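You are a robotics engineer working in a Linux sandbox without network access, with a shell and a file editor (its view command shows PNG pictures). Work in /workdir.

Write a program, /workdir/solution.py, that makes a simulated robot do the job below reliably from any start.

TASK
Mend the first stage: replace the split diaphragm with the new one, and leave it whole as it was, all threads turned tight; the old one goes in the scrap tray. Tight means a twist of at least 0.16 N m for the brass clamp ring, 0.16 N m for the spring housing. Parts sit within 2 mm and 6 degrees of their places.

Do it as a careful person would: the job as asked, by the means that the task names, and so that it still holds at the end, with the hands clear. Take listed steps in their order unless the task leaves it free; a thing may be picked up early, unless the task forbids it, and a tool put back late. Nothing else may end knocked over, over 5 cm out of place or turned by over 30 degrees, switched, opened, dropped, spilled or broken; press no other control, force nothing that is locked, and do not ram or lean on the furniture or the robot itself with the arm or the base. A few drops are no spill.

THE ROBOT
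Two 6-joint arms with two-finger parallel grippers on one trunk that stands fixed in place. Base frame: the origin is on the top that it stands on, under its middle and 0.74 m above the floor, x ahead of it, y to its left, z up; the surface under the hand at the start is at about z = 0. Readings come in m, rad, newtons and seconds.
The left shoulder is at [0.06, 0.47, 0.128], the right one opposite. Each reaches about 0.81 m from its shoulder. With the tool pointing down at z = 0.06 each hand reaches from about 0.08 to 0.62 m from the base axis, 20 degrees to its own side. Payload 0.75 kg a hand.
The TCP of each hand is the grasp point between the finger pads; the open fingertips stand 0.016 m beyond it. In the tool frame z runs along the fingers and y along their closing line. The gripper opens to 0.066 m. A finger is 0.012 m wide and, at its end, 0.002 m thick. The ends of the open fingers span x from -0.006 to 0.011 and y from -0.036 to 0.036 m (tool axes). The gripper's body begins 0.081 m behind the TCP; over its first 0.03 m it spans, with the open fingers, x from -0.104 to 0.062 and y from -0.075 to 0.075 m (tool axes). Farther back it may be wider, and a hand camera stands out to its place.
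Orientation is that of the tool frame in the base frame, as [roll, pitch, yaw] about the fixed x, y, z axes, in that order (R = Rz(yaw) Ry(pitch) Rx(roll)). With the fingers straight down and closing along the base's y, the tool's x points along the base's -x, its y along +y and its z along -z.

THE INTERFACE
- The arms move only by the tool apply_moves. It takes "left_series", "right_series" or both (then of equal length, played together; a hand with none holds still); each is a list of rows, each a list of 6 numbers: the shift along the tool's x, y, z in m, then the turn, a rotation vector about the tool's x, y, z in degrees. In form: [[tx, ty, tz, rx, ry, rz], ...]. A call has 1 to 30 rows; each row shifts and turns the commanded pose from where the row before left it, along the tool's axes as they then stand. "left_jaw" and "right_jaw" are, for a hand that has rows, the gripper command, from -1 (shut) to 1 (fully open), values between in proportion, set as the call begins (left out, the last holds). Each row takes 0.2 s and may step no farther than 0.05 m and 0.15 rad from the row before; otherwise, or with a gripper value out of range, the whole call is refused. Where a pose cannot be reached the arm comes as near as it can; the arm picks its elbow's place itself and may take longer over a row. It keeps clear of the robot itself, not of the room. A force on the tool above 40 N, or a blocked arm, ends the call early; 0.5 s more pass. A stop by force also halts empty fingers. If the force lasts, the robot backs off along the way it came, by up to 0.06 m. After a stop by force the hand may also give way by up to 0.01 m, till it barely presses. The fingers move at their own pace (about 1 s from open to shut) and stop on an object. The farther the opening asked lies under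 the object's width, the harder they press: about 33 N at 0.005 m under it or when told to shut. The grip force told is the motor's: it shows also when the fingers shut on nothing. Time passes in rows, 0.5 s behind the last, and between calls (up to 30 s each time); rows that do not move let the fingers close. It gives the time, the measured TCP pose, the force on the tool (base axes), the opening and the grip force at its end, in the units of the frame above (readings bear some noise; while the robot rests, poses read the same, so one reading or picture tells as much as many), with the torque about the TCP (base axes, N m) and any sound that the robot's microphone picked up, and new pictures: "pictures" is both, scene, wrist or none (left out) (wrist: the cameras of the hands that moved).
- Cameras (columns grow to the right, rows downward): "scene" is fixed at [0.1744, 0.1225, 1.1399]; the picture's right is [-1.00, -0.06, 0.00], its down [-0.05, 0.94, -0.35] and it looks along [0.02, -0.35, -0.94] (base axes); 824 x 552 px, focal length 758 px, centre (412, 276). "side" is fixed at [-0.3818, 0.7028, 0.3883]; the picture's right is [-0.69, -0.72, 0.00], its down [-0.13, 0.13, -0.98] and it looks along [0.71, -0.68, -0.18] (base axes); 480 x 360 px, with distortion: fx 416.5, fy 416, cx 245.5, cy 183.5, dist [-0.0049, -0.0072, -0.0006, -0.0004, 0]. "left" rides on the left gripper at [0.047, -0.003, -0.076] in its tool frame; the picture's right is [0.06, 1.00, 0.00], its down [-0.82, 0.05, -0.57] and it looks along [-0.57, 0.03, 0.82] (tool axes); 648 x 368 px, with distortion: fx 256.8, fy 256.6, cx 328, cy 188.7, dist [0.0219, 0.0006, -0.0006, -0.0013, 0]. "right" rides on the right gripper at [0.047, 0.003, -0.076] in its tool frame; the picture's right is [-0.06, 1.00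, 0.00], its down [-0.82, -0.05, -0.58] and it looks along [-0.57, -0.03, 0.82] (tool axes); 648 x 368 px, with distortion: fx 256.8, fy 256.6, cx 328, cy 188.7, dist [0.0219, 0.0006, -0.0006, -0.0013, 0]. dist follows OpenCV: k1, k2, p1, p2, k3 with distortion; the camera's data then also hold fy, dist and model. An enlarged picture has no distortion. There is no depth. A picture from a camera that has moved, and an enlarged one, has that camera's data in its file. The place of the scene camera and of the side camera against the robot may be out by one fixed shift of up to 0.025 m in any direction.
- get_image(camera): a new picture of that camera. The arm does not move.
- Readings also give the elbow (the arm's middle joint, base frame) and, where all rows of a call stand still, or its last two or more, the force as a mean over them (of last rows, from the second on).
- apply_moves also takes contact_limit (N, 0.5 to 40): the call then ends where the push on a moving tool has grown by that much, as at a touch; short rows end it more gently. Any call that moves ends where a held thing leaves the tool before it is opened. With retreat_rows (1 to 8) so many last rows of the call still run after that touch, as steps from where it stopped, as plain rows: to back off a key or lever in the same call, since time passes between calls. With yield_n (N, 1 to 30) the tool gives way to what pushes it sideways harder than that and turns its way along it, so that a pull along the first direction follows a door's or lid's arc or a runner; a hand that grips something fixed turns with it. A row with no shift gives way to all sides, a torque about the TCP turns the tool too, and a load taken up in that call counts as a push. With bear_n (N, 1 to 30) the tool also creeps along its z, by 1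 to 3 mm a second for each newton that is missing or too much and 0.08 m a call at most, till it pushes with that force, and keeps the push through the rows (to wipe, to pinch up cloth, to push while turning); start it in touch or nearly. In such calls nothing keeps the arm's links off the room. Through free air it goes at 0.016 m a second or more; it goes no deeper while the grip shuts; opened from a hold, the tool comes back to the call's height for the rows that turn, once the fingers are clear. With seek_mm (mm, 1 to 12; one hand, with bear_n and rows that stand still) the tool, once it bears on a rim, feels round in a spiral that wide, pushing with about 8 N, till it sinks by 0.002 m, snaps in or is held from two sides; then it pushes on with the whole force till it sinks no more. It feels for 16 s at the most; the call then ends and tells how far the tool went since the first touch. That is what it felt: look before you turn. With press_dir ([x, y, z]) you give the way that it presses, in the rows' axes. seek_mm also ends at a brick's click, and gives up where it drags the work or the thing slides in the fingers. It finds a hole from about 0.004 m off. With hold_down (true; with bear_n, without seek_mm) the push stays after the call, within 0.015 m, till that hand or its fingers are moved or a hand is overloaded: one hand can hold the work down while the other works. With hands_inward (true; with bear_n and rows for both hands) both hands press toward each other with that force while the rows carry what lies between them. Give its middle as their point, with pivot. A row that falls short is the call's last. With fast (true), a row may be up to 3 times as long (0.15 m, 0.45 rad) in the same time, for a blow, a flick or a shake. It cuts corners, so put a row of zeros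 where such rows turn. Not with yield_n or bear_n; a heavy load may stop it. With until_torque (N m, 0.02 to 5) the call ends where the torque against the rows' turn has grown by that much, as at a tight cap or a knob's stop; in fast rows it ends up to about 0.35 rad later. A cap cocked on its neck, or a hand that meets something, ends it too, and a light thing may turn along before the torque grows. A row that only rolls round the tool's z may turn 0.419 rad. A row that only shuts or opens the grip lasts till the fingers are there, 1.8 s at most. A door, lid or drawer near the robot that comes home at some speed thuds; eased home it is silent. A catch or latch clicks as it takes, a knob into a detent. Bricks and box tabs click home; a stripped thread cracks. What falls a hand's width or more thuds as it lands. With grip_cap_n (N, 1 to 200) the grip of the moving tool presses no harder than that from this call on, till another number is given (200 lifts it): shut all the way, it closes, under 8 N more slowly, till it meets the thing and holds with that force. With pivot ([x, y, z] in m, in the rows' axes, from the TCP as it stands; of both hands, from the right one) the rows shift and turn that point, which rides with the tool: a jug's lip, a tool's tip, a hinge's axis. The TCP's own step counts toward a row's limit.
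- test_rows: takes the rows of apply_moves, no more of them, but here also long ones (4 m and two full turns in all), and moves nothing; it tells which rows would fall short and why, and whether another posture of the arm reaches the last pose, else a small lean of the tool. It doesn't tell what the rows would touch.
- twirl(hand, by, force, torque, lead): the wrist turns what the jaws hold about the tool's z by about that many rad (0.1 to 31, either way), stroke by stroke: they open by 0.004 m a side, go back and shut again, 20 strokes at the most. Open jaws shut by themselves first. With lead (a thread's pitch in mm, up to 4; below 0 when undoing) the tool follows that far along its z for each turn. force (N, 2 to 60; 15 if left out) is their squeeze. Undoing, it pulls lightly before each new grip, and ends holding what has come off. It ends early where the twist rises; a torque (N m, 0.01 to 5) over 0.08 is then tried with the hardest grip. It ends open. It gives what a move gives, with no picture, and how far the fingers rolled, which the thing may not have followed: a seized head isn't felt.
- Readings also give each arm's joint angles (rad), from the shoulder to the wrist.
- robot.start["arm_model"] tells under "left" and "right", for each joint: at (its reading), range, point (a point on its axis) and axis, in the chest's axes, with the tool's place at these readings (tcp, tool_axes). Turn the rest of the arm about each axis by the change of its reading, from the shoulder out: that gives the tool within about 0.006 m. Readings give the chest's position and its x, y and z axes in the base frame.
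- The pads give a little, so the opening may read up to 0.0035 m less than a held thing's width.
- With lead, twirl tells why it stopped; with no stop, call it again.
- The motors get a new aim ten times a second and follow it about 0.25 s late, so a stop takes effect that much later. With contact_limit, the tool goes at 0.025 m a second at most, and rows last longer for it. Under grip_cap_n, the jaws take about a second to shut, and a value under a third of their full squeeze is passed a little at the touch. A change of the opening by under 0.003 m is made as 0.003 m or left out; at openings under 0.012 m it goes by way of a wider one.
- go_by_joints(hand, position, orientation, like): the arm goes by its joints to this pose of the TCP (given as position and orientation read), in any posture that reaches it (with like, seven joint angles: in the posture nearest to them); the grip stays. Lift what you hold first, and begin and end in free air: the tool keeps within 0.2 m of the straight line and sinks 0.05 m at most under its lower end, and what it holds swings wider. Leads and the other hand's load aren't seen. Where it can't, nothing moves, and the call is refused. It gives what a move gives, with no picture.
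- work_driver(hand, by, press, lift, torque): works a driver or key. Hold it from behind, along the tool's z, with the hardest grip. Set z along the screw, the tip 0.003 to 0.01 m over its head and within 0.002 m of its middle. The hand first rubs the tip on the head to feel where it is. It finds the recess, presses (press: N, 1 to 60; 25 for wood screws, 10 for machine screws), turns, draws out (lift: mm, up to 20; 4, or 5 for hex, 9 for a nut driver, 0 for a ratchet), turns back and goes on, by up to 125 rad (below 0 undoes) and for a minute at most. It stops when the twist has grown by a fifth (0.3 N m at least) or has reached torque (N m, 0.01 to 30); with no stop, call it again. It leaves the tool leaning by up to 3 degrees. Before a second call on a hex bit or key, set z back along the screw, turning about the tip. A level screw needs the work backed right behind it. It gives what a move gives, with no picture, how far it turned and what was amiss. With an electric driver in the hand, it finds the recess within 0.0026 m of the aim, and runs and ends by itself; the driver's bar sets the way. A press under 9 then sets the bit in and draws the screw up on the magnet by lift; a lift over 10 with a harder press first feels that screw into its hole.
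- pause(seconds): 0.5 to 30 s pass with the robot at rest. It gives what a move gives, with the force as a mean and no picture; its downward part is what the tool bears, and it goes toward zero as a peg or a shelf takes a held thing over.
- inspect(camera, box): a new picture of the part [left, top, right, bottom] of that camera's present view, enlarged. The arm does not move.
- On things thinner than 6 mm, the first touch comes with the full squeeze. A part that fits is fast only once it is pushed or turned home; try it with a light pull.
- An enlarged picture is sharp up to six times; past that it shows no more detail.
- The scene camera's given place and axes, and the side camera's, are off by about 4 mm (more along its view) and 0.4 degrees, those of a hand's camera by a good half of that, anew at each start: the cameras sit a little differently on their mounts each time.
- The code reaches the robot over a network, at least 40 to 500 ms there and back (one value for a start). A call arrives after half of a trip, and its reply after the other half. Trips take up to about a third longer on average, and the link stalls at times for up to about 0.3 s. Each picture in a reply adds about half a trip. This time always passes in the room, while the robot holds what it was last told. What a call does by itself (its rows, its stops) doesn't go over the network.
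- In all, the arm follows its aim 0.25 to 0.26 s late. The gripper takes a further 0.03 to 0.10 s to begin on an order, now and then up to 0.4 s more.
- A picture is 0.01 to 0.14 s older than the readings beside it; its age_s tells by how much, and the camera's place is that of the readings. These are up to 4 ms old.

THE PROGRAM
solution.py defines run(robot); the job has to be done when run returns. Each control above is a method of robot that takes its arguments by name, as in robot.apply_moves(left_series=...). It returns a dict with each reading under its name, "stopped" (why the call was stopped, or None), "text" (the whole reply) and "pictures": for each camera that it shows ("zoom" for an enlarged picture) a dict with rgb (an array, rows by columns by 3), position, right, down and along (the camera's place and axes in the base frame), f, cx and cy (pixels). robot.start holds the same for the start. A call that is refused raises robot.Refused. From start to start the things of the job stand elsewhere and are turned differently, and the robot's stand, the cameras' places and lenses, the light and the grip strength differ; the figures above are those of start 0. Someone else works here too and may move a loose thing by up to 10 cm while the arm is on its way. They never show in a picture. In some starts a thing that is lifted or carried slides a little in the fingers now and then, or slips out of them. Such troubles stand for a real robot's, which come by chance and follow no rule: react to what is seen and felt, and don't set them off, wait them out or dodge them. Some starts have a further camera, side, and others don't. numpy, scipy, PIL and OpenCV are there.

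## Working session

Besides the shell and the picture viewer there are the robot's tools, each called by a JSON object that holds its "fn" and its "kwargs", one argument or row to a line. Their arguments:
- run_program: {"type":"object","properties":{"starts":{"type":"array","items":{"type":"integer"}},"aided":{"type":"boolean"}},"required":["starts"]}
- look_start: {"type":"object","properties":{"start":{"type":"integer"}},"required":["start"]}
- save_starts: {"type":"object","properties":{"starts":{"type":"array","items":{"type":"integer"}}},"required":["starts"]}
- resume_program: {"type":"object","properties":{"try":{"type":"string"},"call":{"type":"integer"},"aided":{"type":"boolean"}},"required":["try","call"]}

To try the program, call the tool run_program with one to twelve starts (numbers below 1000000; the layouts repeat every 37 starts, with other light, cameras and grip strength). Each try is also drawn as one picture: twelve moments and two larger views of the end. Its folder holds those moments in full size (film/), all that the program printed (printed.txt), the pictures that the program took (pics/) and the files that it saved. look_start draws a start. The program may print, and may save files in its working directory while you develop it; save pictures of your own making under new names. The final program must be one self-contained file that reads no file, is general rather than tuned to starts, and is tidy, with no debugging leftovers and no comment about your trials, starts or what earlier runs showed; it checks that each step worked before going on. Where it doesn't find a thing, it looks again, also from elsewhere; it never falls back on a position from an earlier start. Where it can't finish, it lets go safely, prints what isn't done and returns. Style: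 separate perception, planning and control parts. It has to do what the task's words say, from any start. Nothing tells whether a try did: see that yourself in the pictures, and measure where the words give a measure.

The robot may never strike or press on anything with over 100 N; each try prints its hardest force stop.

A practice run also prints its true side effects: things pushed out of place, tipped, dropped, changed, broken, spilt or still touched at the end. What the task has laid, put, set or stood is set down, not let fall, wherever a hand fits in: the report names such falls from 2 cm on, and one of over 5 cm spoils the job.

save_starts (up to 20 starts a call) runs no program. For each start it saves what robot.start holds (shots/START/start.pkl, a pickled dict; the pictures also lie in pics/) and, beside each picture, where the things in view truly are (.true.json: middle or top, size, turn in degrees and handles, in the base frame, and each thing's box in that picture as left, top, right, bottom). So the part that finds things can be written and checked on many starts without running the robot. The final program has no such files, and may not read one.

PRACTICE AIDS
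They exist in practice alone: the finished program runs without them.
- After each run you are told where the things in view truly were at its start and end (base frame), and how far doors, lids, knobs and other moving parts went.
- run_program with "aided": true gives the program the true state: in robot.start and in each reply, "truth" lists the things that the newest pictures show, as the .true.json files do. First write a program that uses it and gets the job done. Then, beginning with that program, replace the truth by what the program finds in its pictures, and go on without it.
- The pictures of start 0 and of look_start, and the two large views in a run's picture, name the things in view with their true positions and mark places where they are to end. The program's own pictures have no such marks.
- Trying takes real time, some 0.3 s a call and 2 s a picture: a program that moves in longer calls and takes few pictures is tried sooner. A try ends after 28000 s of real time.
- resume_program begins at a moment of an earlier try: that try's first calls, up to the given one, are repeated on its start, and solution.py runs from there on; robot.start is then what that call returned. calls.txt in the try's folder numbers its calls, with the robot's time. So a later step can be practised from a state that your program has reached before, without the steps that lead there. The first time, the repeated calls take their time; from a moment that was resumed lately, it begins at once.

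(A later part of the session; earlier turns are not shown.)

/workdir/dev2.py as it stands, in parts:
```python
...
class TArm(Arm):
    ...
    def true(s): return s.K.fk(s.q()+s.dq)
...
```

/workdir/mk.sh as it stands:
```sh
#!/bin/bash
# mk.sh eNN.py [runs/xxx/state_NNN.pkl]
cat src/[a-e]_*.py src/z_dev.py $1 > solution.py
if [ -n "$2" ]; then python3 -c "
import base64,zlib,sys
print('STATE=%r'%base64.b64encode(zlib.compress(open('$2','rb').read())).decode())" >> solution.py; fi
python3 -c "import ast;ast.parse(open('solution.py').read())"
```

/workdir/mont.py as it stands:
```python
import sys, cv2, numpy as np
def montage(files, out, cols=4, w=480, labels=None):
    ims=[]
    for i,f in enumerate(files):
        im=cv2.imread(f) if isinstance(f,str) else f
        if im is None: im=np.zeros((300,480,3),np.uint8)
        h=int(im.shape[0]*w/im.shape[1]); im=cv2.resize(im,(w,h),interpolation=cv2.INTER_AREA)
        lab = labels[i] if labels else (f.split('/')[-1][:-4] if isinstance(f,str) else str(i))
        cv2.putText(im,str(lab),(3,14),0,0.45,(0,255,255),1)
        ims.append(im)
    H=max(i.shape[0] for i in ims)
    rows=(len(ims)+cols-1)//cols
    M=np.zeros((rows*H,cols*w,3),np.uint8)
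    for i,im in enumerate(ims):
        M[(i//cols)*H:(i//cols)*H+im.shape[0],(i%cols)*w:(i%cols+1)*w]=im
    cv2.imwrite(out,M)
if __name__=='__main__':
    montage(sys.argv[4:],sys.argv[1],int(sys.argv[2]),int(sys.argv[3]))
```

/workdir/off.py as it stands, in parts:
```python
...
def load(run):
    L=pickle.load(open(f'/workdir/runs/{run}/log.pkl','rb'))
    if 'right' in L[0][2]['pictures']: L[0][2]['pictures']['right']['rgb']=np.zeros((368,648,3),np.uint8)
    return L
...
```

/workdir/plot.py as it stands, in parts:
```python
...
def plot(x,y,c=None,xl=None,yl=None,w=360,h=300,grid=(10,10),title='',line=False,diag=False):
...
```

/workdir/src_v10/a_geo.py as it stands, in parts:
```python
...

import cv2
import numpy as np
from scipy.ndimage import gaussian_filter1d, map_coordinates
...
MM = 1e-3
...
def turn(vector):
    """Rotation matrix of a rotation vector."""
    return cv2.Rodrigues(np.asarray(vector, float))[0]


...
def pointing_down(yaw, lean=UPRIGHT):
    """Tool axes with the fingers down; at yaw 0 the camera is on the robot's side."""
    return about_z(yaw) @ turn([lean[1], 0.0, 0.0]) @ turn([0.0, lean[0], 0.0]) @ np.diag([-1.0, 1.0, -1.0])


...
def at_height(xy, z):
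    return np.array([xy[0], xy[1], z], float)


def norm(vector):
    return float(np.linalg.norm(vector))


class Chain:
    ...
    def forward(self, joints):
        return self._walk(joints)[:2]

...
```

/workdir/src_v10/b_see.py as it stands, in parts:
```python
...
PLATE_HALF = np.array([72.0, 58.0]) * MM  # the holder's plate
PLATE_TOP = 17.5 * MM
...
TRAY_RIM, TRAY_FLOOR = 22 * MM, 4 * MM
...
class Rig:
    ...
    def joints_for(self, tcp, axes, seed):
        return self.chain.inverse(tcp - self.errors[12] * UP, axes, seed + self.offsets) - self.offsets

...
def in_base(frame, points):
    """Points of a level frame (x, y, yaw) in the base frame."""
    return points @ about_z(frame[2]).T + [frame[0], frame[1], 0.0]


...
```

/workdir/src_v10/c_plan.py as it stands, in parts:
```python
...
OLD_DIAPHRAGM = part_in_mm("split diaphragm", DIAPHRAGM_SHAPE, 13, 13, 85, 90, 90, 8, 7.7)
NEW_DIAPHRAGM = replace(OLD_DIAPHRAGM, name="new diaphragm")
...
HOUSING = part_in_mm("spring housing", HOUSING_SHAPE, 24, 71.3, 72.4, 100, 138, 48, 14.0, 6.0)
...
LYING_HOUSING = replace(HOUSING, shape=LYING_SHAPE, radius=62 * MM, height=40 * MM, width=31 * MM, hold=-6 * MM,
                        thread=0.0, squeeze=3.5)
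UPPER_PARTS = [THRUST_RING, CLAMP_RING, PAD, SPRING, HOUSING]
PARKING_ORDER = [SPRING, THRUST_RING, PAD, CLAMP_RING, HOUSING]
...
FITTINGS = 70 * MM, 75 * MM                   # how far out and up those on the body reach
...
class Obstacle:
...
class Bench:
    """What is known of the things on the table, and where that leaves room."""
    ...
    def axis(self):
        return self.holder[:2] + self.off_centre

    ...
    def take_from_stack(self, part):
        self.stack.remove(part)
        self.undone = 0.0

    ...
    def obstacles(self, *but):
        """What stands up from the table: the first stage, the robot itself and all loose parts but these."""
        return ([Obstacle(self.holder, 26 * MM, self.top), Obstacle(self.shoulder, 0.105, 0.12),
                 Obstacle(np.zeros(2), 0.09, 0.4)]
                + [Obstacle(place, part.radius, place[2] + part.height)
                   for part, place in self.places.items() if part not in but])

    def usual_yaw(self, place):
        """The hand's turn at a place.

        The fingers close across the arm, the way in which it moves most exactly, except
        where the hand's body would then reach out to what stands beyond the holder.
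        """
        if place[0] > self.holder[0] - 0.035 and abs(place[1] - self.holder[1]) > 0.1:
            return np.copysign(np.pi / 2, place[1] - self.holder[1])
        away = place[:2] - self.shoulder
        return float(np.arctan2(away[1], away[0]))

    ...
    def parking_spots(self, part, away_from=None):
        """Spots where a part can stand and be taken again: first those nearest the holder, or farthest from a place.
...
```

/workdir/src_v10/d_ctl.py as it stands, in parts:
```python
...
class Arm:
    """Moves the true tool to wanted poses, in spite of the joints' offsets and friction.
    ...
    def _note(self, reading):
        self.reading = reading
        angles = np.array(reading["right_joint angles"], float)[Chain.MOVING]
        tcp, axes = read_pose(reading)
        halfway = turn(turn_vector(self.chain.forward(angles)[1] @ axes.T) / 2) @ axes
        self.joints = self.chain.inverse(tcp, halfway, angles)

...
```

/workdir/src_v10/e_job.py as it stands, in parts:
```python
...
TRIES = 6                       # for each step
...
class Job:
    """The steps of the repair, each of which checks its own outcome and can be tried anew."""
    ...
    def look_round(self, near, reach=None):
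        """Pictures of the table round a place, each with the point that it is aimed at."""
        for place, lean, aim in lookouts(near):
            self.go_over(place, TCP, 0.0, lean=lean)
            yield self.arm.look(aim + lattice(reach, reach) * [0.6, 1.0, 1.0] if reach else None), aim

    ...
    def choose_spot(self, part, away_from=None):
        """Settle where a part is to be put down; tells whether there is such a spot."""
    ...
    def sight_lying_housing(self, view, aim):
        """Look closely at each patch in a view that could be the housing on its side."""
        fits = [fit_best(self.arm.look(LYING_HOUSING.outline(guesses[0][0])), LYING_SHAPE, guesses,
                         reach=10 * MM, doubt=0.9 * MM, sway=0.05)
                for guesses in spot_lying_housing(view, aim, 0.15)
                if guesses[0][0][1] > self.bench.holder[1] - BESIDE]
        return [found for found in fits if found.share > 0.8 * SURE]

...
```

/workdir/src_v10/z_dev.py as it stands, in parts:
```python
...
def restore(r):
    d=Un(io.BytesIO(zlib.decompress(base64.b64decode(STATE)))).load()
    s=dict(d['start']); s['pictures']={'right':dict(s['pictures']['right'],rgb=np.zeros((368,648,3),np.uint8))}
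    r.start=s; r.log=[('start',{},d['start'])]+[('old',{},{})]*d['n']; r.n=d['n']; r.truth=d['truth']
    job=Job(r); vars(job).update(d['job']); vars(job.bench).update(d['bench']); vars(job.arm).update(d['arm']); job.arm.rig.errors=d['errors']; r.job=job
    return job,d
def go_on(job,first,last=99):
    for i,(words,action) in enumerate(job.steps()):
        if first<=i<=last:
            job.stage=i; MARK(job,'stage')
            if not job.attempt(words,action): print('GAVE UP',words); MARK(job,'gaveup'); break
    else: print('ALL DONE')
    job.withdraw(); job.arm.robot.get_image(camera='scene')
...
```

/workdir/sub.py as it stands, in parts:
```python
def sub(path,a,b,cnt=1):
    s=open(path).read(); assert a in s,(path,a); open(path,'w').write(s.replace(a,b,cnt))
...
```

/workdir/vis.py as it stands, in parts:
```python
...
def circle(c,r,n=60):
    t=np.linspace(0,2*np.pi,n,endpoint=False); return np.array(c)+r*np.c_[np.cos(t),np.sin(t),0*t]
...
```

{"fn": "run_program", "kwargs": {
  "starts": [30,33,34],
  "aided": true
}}

```text
start 30: the program ran to its end; ended at 662 s after 485 calls; force stops 0; side effects: none; picture: runs/060_start30/film.png
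truly, at the start (base frame, m): first stage body middle [0.282, -0.308, 0.045], turned -82.0 degrees; new diaphragm middle [0.316, -0.526, 0.023], turned -83.0 degrees; spring housing middle [0.282, -0.308, 0.108], turned -82.0 degrees; reducer scrap top [0.313, -0.125, 0.004], turned -109.0 degrees; first stage leaflet middle [0.482, -0.427, 0.133], turned -89.0 degrees; orange towel middle [0.247, 0.31, 0.019], its own corners [[0.218, 0.262, 0.003], [0.162, 0.346, 0.003], [0.197, 0.359, 0.04], [0.371, 0.226, 0.003]], 36% lying open; scrap tray middle [0.313, -0.125, 0.011], turned -109.0 degrees; new part board middle [0.312, -0.526, 0.009], turned -83.0 degrees
truly, at the end (base frame, m): first stage body middle [0.282, -0.308, 0.045], turned -82.0 degrees; new diaphragm middle [0.282, -0.308, 0.091], turned 41.0 degrees; spring housing middle [0.282, -0.308, 0.108], turned 153.0 degrees; split diaphragm middle [0.301, -0.125, 0.01], turned -28.0 degrees; reducer scrap top [0.314, -0.125, 0.004], turned -109.0 degrees; first stage leaflet middle [0.482, -0.427, 0.133], turned -89.0 degrees; scrap tray middle [0.314, -0.125, 0.011], turned -109.0 degrees; new part board middle [0.312, -0.526, 0.009], turned -83.0 degrees; orange towel middle [0.247, 0.31, 0.019], its own corners [[0.218, 0.262, 0.003], [0.162, 0.346, 0.003], [0.197, 0.359, 0.04], [0.371, 0.226, 0.003]], 36% lying open

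start 33: the program ran to its end; ended at 676 s after 500 calls; force stops 0; side effects: none; picture: runs/060_start33/film.png
truly, at the start (base frame, m): first stage body middle [0.263, -0.338, 0.045], turned -76.0 degrees; new diaphragm middle [0.268, -0.513, 0.023], turned -105.0 degrees; spring housing middle [0.263, -0.338, 0.108], turned -76.0 degrees; reducer scrap top [0.305, -0.124, 0.004], turned -97.0 degrees; first stage leaflet middle [0.511, -0.327, 0.133], turned -81.0 degrees; new part board middle [0.264, -0.512, 0.009], turned -105.0 degrees; orange towel middle [0.248, 0.31, 0.019], its own corners [[0.218, 0.262, 0.003], [0.162, 0.346, 0.003], [0.197, 0.359, 0.04], [0.371, 0.225, 0.003]], 36% lying open; scrap tray middle [0.305, -0.124, 0.011], turned -97.0 degrees
truly, at the end (base frame, m): first stage body middle [0.262, -0.338, 0.045], turned -75.0 degrees; new diaphragm middle [0.263, -0.337, 0.091], turned 19.0 degrees; spring housing middle [0.262, -0.338, 0.108], turned 163.0 degrees; split diaphragm middle [0.291, -0.122, 0.01], turned -20.0 degrees; reducer scrap top [0.304, -0.124, 0.004], turned -97.0 degrees; first stage leaflet middle [0.511, -0.327, 0.133], turned -81.0 degrees; new part board middle [0.264, -0.512, 0.009], turned -105.0 degrees; orange towel middle [0.248, 0.31, 0.019], its own corners [[0.218, 0.262, 0.003], [0.162, 0.346, 0.003], [0.197, 0.359, 0.04], [0.371, 0.225, 0.003]], 36% lying open; scrap tray middle [0.304, -0.124, 0.011], turned -97.0 degrees

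start 34: the program ran to its end; ended at 181 s after 153 calls; force stops 0; side effects: none; picture: runs/060_start34/film.png
truly, at the start (base frame, m): first stage body middle [0.262, -0.306, 0.045], turned -85.0 degrees; new diaphragm middle [0.319, -0.521, 0.023], turned -109.0 degrees; spring housing middle [0.262, -0.306, 0.108], turned -85.0 degrees; reducer scrap top [0.307, -0.111, 0.004], turned -98.0 degrees; first stage leaflet middle [0.499, -0.339, 0.133], turned -88.0 degrees; orange towel middle [0.247, 0.31, 0.019], its own corners [[0.218, 0.262, 0.003], [0.162, 0.346, 0.003], [0.197, 0.359, 0.04], [0.371, 0.226, 0.003]], 36% lying open; new part board middle [0.315, -0.52, 0.009], turned -109.0 degrees; scrap tray middle [0.307, -0.111, 0.011], turned -98.0 degrees
truly, at the end (base frame, m): first stage body middle [0.262, -0.306, 0.045], turned -85.0 degrees; new diaphragm middle [0.319, -0.521, 0.023], turned -109.0 degrees; spring housing middle [0.262, -0.306, 0.108], turned -85.0 degrees; reducer scrap top [0.307, -0.111, 0.004], turned -98.0 degrees; scrap tray middle [0.307, -0.111, 0.011], turned -98.0 degrees; first stage leaflet middle [0.499, -0.339, 0.133], turned -88.0 degrees; orange towel middle [0.247, 0.31, 0.019], its own corners [[0.218, 0.262, 0.003], [0.162, 0.346, 0.003], [0.197, 0.359, 0.04], [0.371, 0.226, 0.003]], 36% lying open
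```

```bash
cd /workdir && ls runs/060_start33/state* | head -5; cat e22.py; ls runs/059_start33/pics | grep png | tail -8; python3 - <<'EOF'
import json,glob,numpy as np
for f in sorted(glob.glob('runs/059_start33/pics/*.json'))[-22:]:
    d=json.load(open(f)); print(f.split('/')[-1],np.round(d['position'],3),np.round(d['along'],2),round(d['f']))
EOF
grep -n "test_rows\|outline\|calibrate" runs/060_start34/out.txt | head -12; python3 - <<'EOF'
import pickle
L=pickle.load(open('/workdir/runs/060_start34/log.pkl','rb'))
for i,(n,k,d) in enumerate(L[:24]):
    if n=='test_rows': print(i,d['text'][:200].replace('\n',' '))
EOF
```

```text
runs/060_start33/state_000.pkl
runs/060_start33/state_047.pkl
runs/060_start33/state_094.pkl
runs/060_start33/state_115.pkl
runs/060_start33/state_139.pkl
def main(r):
    job,d=restore(r); go_on(job,d['stage'])
131_zoom.png
132_zoom.png
134_zoom.png
135_zoom.png
137_zoom.png
138_zoom.png
139_zoom.png
142_zoom.png
111_right.json [ 0.23  -0.115  0.333] [ 0.62 -0.11 -0.78] 257
114_zoom.json [ 0.232 -0.124  0.33 ] [ 0.59 -0.12 -0.8 ] 578
115_zoom.json [ 0.232 -0.124  0.33 ] [ 0.59 -0.12 -0.8 ] 1151
116_zoom.json [ 0.232 -0.124  0.33 ] [ 0.59 -0.12 -0.8 ] 1098
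117_zoom.json [ 0.232 -0.124  0.33 ] [ 0.59 -0.12 -0.8 ] 1072
119_zoom.json [ 0.213 -0.125  0.32 ] [ 0.8  -0.1  -0.59] 639
120_zoom.json [ 0.213 -0.125  0.32 ] [ 0.8  -0.1  -0.59] 778
122_zoom.json [ 0.212 -0.125  0.32 ] [ 0.8  -0.1  -0.59] 907
123_zoom.json [ 0.212 -0.125  0.32 ] [ 0.8  -0.1  -0.59] 750
124_zoom.json [ 0.212 -0.125  0.32 ] [ 0.8  -0.1  -0.59] 965
125_zoom.json [ 0.212 -0.126  0.32 ] [ 0.8  -0.1  -0.59] 992
126_zoom.json [ 0.212 -0.126  0.32 ] [ 0.8  -0.1  -0.59] 1074
129_zoom.json [ 0.26  -0.124  0.343] [ 0.27 -0.12 -0.96] 613
130_zoom.json [ 0.26  -0.124  0.343] [ 0.27 -0.12 -0.96] 1066
131_zoom.json [ 0.26  -0.124  0.343] [ 0.27 -0.12 -0.96] 1312
132_zoom.json [ 0.26  -0.124  0.343] [ 0.27 -0.12 -0.96] 1013
134_zoom.json [ 0.273 -0.123  0.343] [ 0.12 -0.12 -0.99] 630
135_zoom.json [ 0.273 -0.123  0.343] [ 0.12 -0.12 -0.99] 688
137_zoom.json [ 0.273 -0.123  0.343] [ 0.12 -0.12 -0.99] 1105
138_zoom.json [ 0.273 -0.123  0.343] [ 0.12 -0.12 -0.99] 1322
139_zoom.json [ 0.273 -0.123  0.343] [ 0.12 -0.12 -0.99] 1044
142_zoom.json [ 0.209 -0.195  0.144] [-0.62  0.36 -0.7 ] 403
3:  #2 outline [[0.286, -0.291, 1.62]] | scrap [307, -111, 0] y-98 t0 ; first [262, -306, 0] y-85 t0 ; spring [262, -306, 72] y-85 t0
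4:  #2 calibrate [ 244.1 -299. ] share=1.21 [-0.  -0.3 -0.3 32.  86.4  2.5  0.2 -0.  -0.7  0.   0.1  0.   0.2]
5:  #3 calibrate [ 243.8 -299.7] share=1.38 [-0.  -0.7 -0.8 30.5 88.   2.9  0.3 -0.  -1.3  0.  -0.   0.   0.5]
7:  #5 calibrate [ 242.6 -303.5] share=1.19 [ -0.   -1.   -0.4  22.5  90.4 -34.8   0.6  -1.7  -1.4   1.6   0.9   0.1   0.5]
9:  #7 calibrate [ 243.9 -301.8] share=1.09 [ -0.    4.9  -0.7  22.4  87.4 -30.3   1.3  -1.   -2.9  -0.9  -1.4   0.1   0.1]
11:  #9 calibrate [ 244.7 -301.6] share=1.00 [ -0.    2.4  -5.3  20.8  90.2 -13.6   0.8  -1.   -2.   -5.    2.5   0.1  -0.6]
13:  #11 calibrate [ 244.9 -301.6] share=1.00 [ -0.    3.3  -5.2  20.5  89.4 -15.1   0.7  -1.1  -1.7  -5.2   2.3  -0.1  -0.1]
16:  #14 outline [[0.289, -0.106, 4.56]] | scrap [307, -111, 0] y-98 t0 ; first [262, -306, 0] y-85 t0 ; spring [262, -306, 72] y-85 t0
23:  #27 outline [[0.286, -0.291, 1.62]] | scrap [307, -111, 0] y-98 t0 ; first [262, -306, 0] y-85 t0 ; spring [262, -306, 72] y-85 t0
24:  #27 calibrate [ 242.3 -299.8] share=1.19 [-0.  -0.2 -0.3 33.2 89.9  4.   0.2 -0.  -0.6  0.   0.1  0.   0.2]
25:  #28 calibrate [ 244.  -299.4] share=1.39 [-0.  -0.6 -0.7 31.4 86.5  4.   0.3 -0.  -1.1  0.   0.   0.   0.4]
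27:  #30 calibrate [ 242.5 -303.9] share=1.20 [ -0.   -1.2  -0.4  23.1  91.3 -38.1   0.5  -2.3  -1.2   1.1   0.1   0.2   0.4]
15 every row is in reach
16 every row is in reach
17 every row is in reach
18 every row is in reach
19 every row is in reach
20 every row is in reach
21 every row is in reach
22 every row is in reach
```

```bash
cd /workdir && cat > t40.py <<'EOF'
import sys,pickle,importlib.util,numpy as np,cv2,glob,io
src=''.join(open(f).read() for f in sorted(glob.glob('src/[a-e]_*.py')))
exec(src)
PARTS={p.name:p for p in [OLD_DIAPHRAGM,NEW_DIAPHRAGM]+UPPER_PARTS}
class Un(pickle.Unpickler):
    def persistent_load(self,n): return PARTS[n]
def load(f): return Un(open(f,'rb')).load()
if __name__=='__main__':
    d=load(sorted(glob.glob('runs/060_start34/state_*.pkl'))[1])
    b=Bench(d['bench']['shoulder']); vars(b).update(d['bench'])
    print(b.shoulder,b.holder,b.tray,{p.name:s.round(3) for p,s in b.spots.items()})
    for order in (PARKING_ORDER,PARKING_ORDER[::-1]):
        b.spots={OLD_DIAPHRAGM:b.spots[OLD_DIAPHRAGM]}
        for p in order:
            s=list(b.parking_spots(p)); print(p.name,len(s),[tuple((x[:2]*100).round().astype(int).tolist()) for x in s[:8]])
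            if not s: break
            b.spots[p]=s[0]
    # all layouts
    rows=[]
    for f in sorted(glob.glob('runs/0[3-6]*_start*/')):
        st=sorted(glob.glob(f+'state_*.pkl'))
        if len(st)<2: continue
        try: d=load(st[1])
        except Exception as e: continue
        bb=d['bench']
        if bb.get('tray') is None: continue
        tr=d['truth'].get('first stage body')
        rows.append((f.split('/')[1],bb['shoulder'].round(3),bb['holder'][:2].round(3),bb['tray'][:2].round(3),tr and tr['centre'][:2]))
    print(len(rows))
    A=np.array([np.r_[r[1],r[2],r[3],r[4]] for r in rows if r[4]])
    print(A.min(0),A.max(0)); e=A[:,2:4]-A[:,6:8]; print(e.mean(0),e.std(0),e.min(0),e.max(0))
    pickle.dump(rows,open('layouts.pkl','wb'))
EOF
python3 t40.py; cat e32.py | head -50
```

```text
[ 0.06   -0.4699] [ 0.24494969 -0.30163031  1.64902365] [ 0.28888633 -0.10569366  4.56      ] {'split diaphragm': array([ 0.279, -0.106,  0.004]), 'spring housing': array([ 0.15, -0.14,  0.  ]), 'clamp ring': array([ 0.18, -0.02,  0.  ]), 'spring pad': array([ 0.26, -0.01,  0.  ]), 'thrust ring': array([0.24, 0.03, 0.  ])}
spring with its guide 210 [(15, -14), (15, -13), (18, -2), (21, -1), (19, -1), (24, 0), (25, 0), (23, 0)]
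thrust ring 197 [(18, -2), (21, -1), (19, -1), (24, 0), (25, 0), (23, 0), (26, 0), (22, 0)]
spring pad 193 [(17, -10), (17, -9), (17, -8), (17, -7), (18, -6), (17, -6), (25, -1), (26, -1)]
clamp ring 154 [(25, 0), (26, 0), (27, 0), (28, 0), (29, 0), (30, 0), (31, 0), (32, 0)]
spring housing 0 []
spring housing 246 [(15, -14), (16, -13), (15, -13), (16, -12), (16, -11), (16, -10), (17, -6), (18, -4)]
clamp ring 190 [(18, -2), (21, -1), (19, -1), (24, 0), (25, 0), (23, 0), (26, 0), (22, 0)]
spring pad 160 [(26, -1), (27, -1), (28, -1), (29, -1), (30, -1), (31, -1), (32, -1), (25, 0)]
thrust ring 99 [(32, 2), (24, 3), (25, 3), (23, 3), (26, 3), (22, 3), (27, 3), (21, 3)]
spring with its guide 46 [(24, 3), (23, 3), (22, 3), (21, 3), (20, 3), (24, 4), (23, 4), (22, 4)]
138
[ 0.06  -0.47   0.245 -0.36   0.289 -0.155  0.262 -0.35 ] [ 0.06  -0.47   0.299 -0.288  0.354 -0.099  0.292 -0.296]
[ 0.00430435 -0.0022029 ] [0.0053142  0.00530949] [-0.017 -0.015] [0.014 0.015]
def main(r):
    job=Job(r); r.job=job; job.survey(); b=job.bench; a=job.arm
    print('spots',{p.name:(s*1e3).round().tolist() for p,s in b.spots.items()})
    a.travel([0.27,-0.3,0.2],0.0,UPRIGHT)
    res=[]; cache={}
    def first(part,form,p):
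        n=0
        for h in b.holds_for(part,form,p,LEVEL):
            n+=1; key=(tuple(p.round(4)),form.hold,round(h[0],3),h[1])
            if key not in cache: cache[key]=a.can_reach(p+form.hold*UP,*h)
            if cache[key]: return (round(h[0],2),h[1][0])
            if n>=25: break
        return None if n else 'geo'
    for i,part in enumerate(UPPER_PARTS):
        b.stack=[NEW_DIAPHRAGM]+UPPER_PARTS[:i]
        for ang in np.arange(0,2*np.pi,np.pi/6)+0.1*i:
            b.places={q:b.spots[q] for q in UPPER_PARTS[i:]+[OLD_DIAPHRAGM]}
            p=b.spots[part]+0.068*np.array([np.cos(ang),np.sin(ang),0])
            if b.ground(p[None],b.obstacles(part),part.radius+0.004)[0]>0: continue
            one=first(part,part,p); two=None
            if not isinstance(one,tuple):
                b.places={}; two=first(part,part,p)
            print('case',part.name[:10].replace(' ','_'),(p[:2]*1e3).round().tolist(),one,two)
            res.append((part.name,p,one,two))
    pickle.dump((res,cache,b.holder,b.tray,{p.name:s for p,s in b.spots.items()}),open('res.pkl','wb'))
```

```bash
cd /workdir && cat > t41.py <<'EOF'
import pickle,glob,numpy as np
from scipy.spatial.transform import Rotation as R
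import matplotlib; matplotlib.use('Agg'); import matplotlib.pyplot as plt
P=[]
for f in sorted(glob.glob('runs/0[3-6]*_start*/log.pkl')):
    try: L=pickle.load(open(f,'rb'))
    except Exception: continue
    pose=None
    for n,k,d in L:
        if 'right_position' in d and n!='test_rows': pose=(np.array(d['right_position']),R.from_euler('xyz',d['right_orientation']))
        if n=='test_rows' and pose:
            p,r=pose
            for row in k['right_series']:
                p=p+r.apply(row[:3]); r=r*R.from_rotvec(np.radians(row[3:]))
            z=r.as_matrix()[:,2]
            if z[2]<-0.985: P.append((p[0],p[1],'fall short' not in d['text'],'choose_spot' in d.get('by','')))
P=np.array(P); print(len(P))
plt.figure(figsize=(9,6))
for ok,c in ((1,'g'),(0,'r')):
    m=(P[:,2]==ok); plt.plot(P[m,1],P[m,0],c+'.',ms=3)
plt.axis('equal'); plt.grid(); plt.savefig('pics/reach12.png',dpi=90)
EOF
python3 t41.py
```

```text
Traceback (most recent call last):
  File "/workdir/t41.py", line 3, in <module>
    import matplotlib; matplotlib.use('Agg'); import matplotlib.pyplot as plt
    ^^^^^^^^^^^^^^^^^
ModuleNotFoundError: No module named 'matplotlib'
```

```bash
cd /workdir && python3 - <<'EOF'
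s=open('t41.py').read()
s=s.replace("import matplotlib; matplotlib.use('Agg'); import matplotlib.pyplot as plt\n","import cv2\n")
s=s[:s.index('plt.figure')]+'''
pickle.dump(P,open('reachP.pkl','wb'))
im=np.full((700,1000,3),255,np.uint8)
px=lambda x,y:(int(900+y*1400),int(650-x*1400))
for v in np.arange(-0.6,0.11,0.05): cv2.line(im,px(0,v),px(0.45,v),(220,220,220)); cv2.putText(im,f'{v:.2f}',(px(0,v)[0]-15,670),0,0.4,(0,0,0))
for v in np.arange(0,0.46,0.05): cv2.line(im,px(v,-0.6),px(v,0.07),(220,220,220)); cv2.putText(im,f'{v:.2f}',(10,px(v,0)[1]),0,0.4,(0,0,0))
for x,y,ok,cs in P: cv2.circle(im,px(x,y),3 if cs else 2,(0,160,0) if ok else (0,0,255),-1 if cs else 1)
cv2.imwrite('pics/reach12.png',im)
'''
open('t41.py','w').write(s)
EOF
python3 t41.py
```

```text
3211
```

View /workdir/pics/reach12.png

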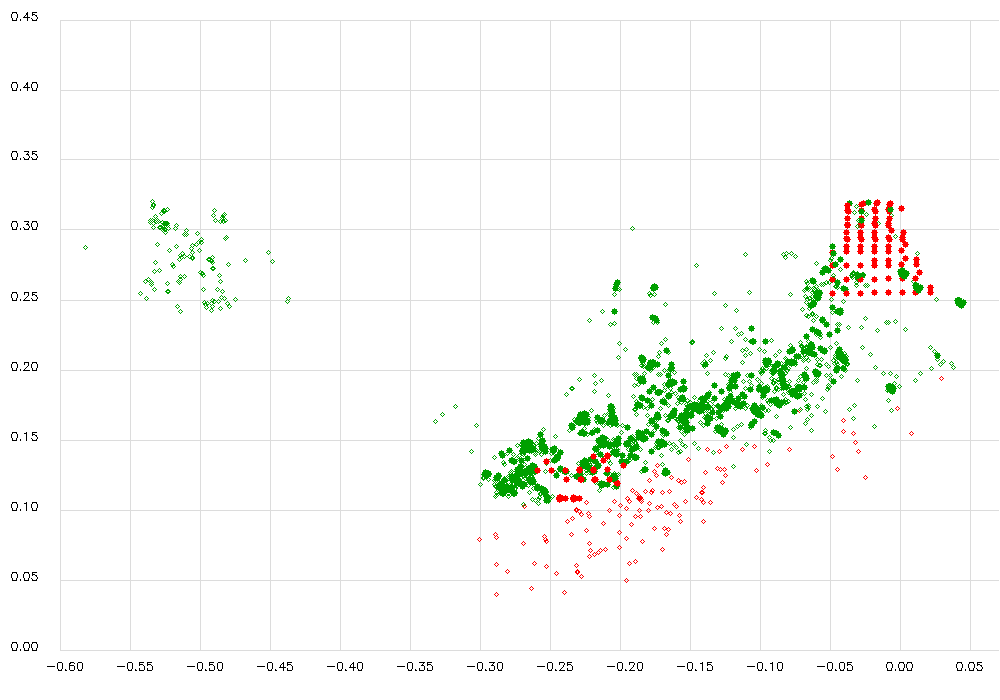

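```bash
cd /workdir && python3 mont.py pics/m.png 3 520 runs/060_start34/c003_zoom.png runs/060_start34/c005_zoom.png runs/060_start34/c007_zoom.png runs/060_start34/c009_zoom.png runs/060_start33/c003_zoom.png runs/060_start34/pics/000_scene.png; python3 - <<'EOF'
import json
d=json.load(open('/workdir/shots/0/pics/000_scene.true.json')) if __import__('os').path.exists('/workdir/shots/0/pics/000_scene.true.json') else None
for t in (d if isinstance(d,list) else d.get('things',[])): print({k:v for k,v in t.items() if k in('name','centre','size','yaw')})
EOF
```

```text
{'name': 'first stage body', 'centre': [0.273, -0.318, 0.045], 'size': [0.144, 0.116, 0.09], 'yaw': -115.0}
{'name': 'new diaphragm', 'centre': [0.281, -0.492, 0.023], 'size': [0.026, 0.026, 0.013], 'yaw': -112.0}
{'name': 'spring housing', 'centre': [0.273, -0.318, 0.108], 'size': [0.048, 0.048, 0.071], 'yaw': -115.0}
{'name': 'reducer scrap', 'size': [0.104, 0.084], 'yaw': -102.0}
{'name': 'orange towel', 'centre': [0.248, 0.31, 0.019]}
{'name': 'first stage leaflet', 'centre': [0.485, -0.27, 0.133], 'size': [0.42, 0.193, 0.265], 'yaw': -87.0}
{'name': 'new part board', 'centre': [0.278, -0.49, 0.009], 'size': [0.09, 0.09, 0.017], 'yaw': -112.0}
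```

View /workdir/pics/m.png

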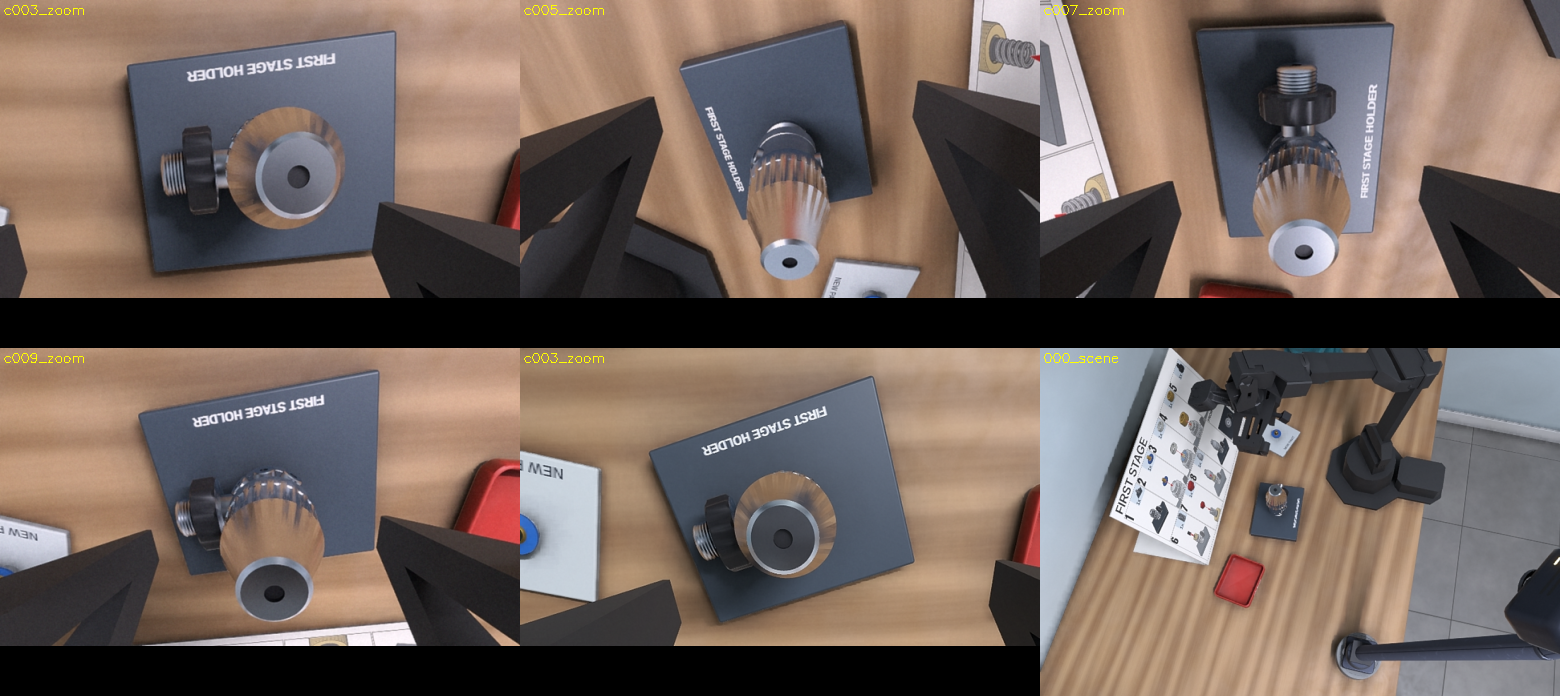

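```bash
cd /workdir && grep -n "FITTINGS" src/*.py; cat > t42.py <<'EOF'
import sys,time
exec(open('t40.py').read().split("if __name__")[0])
from multiprocessing import Pool
d=load(sorted(glob.glob('runs/060_start34/state_*.pkl'))[1])
class Rb:
    Refused=Exception
    def __init__(s):
        s.start=dict(d['start']); s.start['pictures']={'right':dict(s.start['pictures']['right'],rgb=np.zeros((368,648,3),np.uint8))}
def one(seed):
    rng=np.random.default_rng(seed)
    job=Job(Rb()); a=job.arm; b=job.bench
    a.rig.errors[3:6]=rng.choice([-1,1],3)*rng.uniform(0.02,0.09,3)
    a.joints=a.command=a.rig.joints_for(np.array([0.21,-0.12,0.26]),pointing_down(0),a.joints)
    def tr(right_series):
        p,r=a.chain.forward(a.command); bad=False
        for row in right_series:
            p=p+r@row[:3]; r=r@turn(np.radians(row[3:]))
            bad|=p[0]<np.interp(p[1],[-0.3,-0.26,-0.2,-0.13,-0.05,0.0,0.06],[0.1,0.115,0.125,0.14,0.16,0.18,0.2])
        job.calls+=1
        return {'text':'fall short' if bad else 'ok'}
    a.robot.test_rows=tr; job.calls=0
    e=rng.uniform(-0.018,0.0 if HARD else 0.014),rng.uniform(-0.015,0.015)
    b.holder=np.array([rng.uniform(0.26,0.27 if HARD else 0.295)+e[0],rng.uniform(-0.32 if HARD else -0.35,-0.295)+e[1],np.pi/2+rng.uniform(-0.45,0.4)])
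    b.tray=np.array([rng.uniform(0.3,0.31 if HARD else 0.34)+e[0],rng.uniform(-0.15,-0.105)+e[1],rng.uniform(1.2,1.9)])
    b.spots={OLD_DIAPHRAGM:at_height(b.tray,0.004)-[0.01,0,0]}
    t=time.time()
    orders=[PARKING_ORDER,PARKING_ORDER[::-1]]+list(itertools.permutations(PARKING_ORDER))[1::7]
    for i,order in enumerate(orders):
        b.spots={OLD_DIAPHRAGM:b.spots[OLD_DIAPHRAGM]}
        if all(job.choose_spot(p) for p in order): return i,job.calls,time.time()-t,np.array([b.spots[p][:2] for p in PARKING_ORDER]),b.holder,b.tray
    return -1,job.calls,time.time()-t,None,b.holder,b.tray
if __name__=='__main__':
  for HARD in (0,1):
    with Pool(8) as p: res=p.map(one,range(80))
    print('HARD',HARD,np.unique([r[0] for r in res],return_counts=True),'max calls',max(r[1] for r in res),'max t',max(r[2] for r in res))
    S=np.array([r[3] for r in res if r[0]==0]); print((np.median(S,axis=0)*100).round().tolist(), 'max y',S[:,:,1].max(), 'share y>-.05', (S[:,:,1].max(axis=1)>-0.05).mean())
EOF
nproc; time python3 t42.py
```

```text
src/c_plan.py:57:FITTINGS = 70 * MM, 75 * MM                   # how far out and up those on the body reach
src/c_plan.py:198:        for margin, obstacles in ((3 * MM, standing + [Obstacle(self.holder, *FITTINGS)]), (-4 * MM, standing)):
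src/c_plan.py:212:        obstacles += [Obstacle(self.holder, *FITTINGS), Obstacle(self.holder, norm(PLATE_HALF), PLATE_TOP),
2
HARD 0 (array([-1,  0,  1]), array([ 1, 76,  3])) max calls 968 max t 12.776888847351074
[[14.0, -26.0], [16.0, -21.0], [19.0, -16.0], [19.0, -12.0], [23.0, -5.0]] max y 0.04000000000000026 share y>-.05 0.5131578947368421
HARD 1 (array([-1,  0,  1,  2,  3,  4,  5, 10, 15, 17]), array([ 1, 53,  8, 10,  1,  2,  2,  1,  1,  1])) max calls 691 max t 25.37140703201294
[[15.0, -15.0], [17.0, -10.0], [20.0, -6.0], [27.0, -4.0], [25.0, 3.0]] max y 0.04000000000000026 share y>-.05 1.0
real	1m1.270s
user	1m44.379s
sys	0m0.657s
```

```bash
cd /workdir && python3 - <<'EOF'
from sub import *
p='src/c_plan.py'
sub(p,"FITTINGS = 70 * MM, 75 * MM                   # how far out and up those on the body reach",
"FITTING = 40 * MM, 30 * MM, 75 * MM           # the body's inlet: how far along the plate, its radius and its top")
sub(p,"standing + [Obstacle(self.holder, *FITTINGS)])","standing + self.fittings())")
sub(p,"""        obstacles += [Obstacle(self.holder, *FITTINGS), Obstacle(self.holder, norm(PLATE_HALF), PLATE_TOP),
                      Obstacle(self.tray, 66 * MM, TRAY_RIM)] + self.obstacles(part)
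""","""        obstacles += [Obstacle(self.holder, norm(PLATE_HALF), PLATE_TOP), Obstacle(self.tray, 66 * MM, TRAY_RIM)]
        obstacles += self.fittings() + self.obstacles(part)
""")
sub(p,"    def usual_yaw(self, place):",'''    def fittings(self):
        """The body's inlet, which may point to either end of the plate."""
        along, radius, top = FITTING
        return [Obstacle(in_base(self.holder, np.array([end * along, 0.0, 0.0])), radius, top) for end in (-1, 1)]

    def usual_yaw(self, place):''')
EOF
time python3 t42.py
```

```text
HARD 0 (array([0]), array([80])) max calls 39 max t 1.699453353881836
[[15.0, -26.0], [17.0, -22.0], [19.0, -18.0], [18.0, -13.0], [21.0, -7.0]] max y 0.04000000000000026 share y>-.05 0.2875
HARD 1 (array([0, 1, 2, 4]), array([74,  4,  1,  1])) max calls 389 max t 8.71067190170288
[[13.0, -22.0], [15.0, -19.0], [17.0, -14.0], [17.0, -8.0], [24.0, -4.0]] max y 0.04000000000000026 share y>-.05 0.7027027027027027
real	0m17.836s
user	0m33.180s
sys	0m0.431s
```

```bash
cd /workdir && cat > e36.py <<'EOF'
def main(r):
    now=r.start; job,d=restore(r); a=job.arm; b=job.bench
    a._note(now); a.command=a.joints+a.sag; a.lean=(-0.5,0.0)
    b.take_from_stack(HOUSING); b.places[HOUSING]=b.spots[HOUSING]*1.0
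    print('spots',{p.name:s.round(3) for p,s in b.spots.items()})
    _s=Job.search
    def search(job,part):
        for view,aim in job.look_round(np.array([0.14,-0.12,0]),0.13):
            yield from ((LYING_HOUSING,f.place,f.tilt) for f in job.sight_lying_housing(view,aim))
    Job.search=search
    _h=Job.first_in_reach
    def h(job,*x):
        o=_h(job,*x); print('HOLD',o); return o
    Job.first_in_reach=h
    _t=Arm.travel
    def t(arm,places,yaw=None,lean=None,*x,**k):
        print('  travel',(np.array(places)*1e3).round().tolist(),'yaw',yaw,'now',round(arm.yaw,2),'lean',lean,arm.lean,'joints',arm.joints.round(2)); return _t(arm,places,yaw,lean,*x,**k)
    Arm.travel=t
    global TRIES; TRIES=3
    go_on(job,1,1)
EOF
./mk.sh e36.py runs/060_start33/state_047.pkl
```

```text
(no output)
```

{"fn": "resume_program", "kwargs": {
  "try": "059_start33",
  "call": 113,
  "aided": true
}}

```text
start 33: the program ran to its end; ended at 169 s after 31 calls; force stops 1, the hardest at 42 N; side effects: reducer housing is still touched; picture: runs/061_start33/film.png
truly, at the start (base frame, m): first stage body middle [0.263, -0.338, 0.045], turned -76.0 degrees; new diaphragm middle [0.268, -0.513, 0.023], turned -105.0 degrees; spring housing middle [0.263, -0.338, 0.108], turned -76.0 degrees; reducer scrap top [0.305, -0.124, 0.004], turned -97.0 degrees; first stage leaflet middle [0.511, -0.327, 0.133], turned -81.0 degrees; new part board middle [0.264, -0.512, 0.009], turned -105.0 degrees; orange towel middle [0.248, 0.31, 0.019], its own corners [[0.218, 0.262, 0.003], [0.162, 0.346, 0.003], [0.197, 0.359, 0.04], [0.371, 0.225, 0.003]], 36% lying open; scrap tray middle [0.305, -0.124, 0.011], turned -97.0 degrees
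truly, at the end (base frame, m): first stage body middle [0.259, -0.337, 0.045], turned -73.0 degrees; new diaphragm middle [0.268, -0.513, 0.023], turned -105.0 degrees; red spring guide middle [0.259, -0.337, 0.131], turned -73.0 degrees; brass clamp ring middle [0.259, -0.337, 0.091], turned -73.0 degrees; spring housing middle [0.325, -0.033, 0.157], turned 124.0 degrees; reducer scrap top [0.305, -0.124, 0.004], turned -97.0 degrees; scrap tray middle [0.305, -0.124, 0.011], turned -97.0 degrees; orange towel middle [0.248, 0.31, 0.019], its own corners [[0.218, 0.262, 0.003], [0.162, 0.346, 0.003], [0.197, 0.359, 0.04], [0.371, 0.225, 0.003]], 36% lying open; first stage leaflet middle [0.511, -0.327, 0.133], turned -81.0 degrees
```

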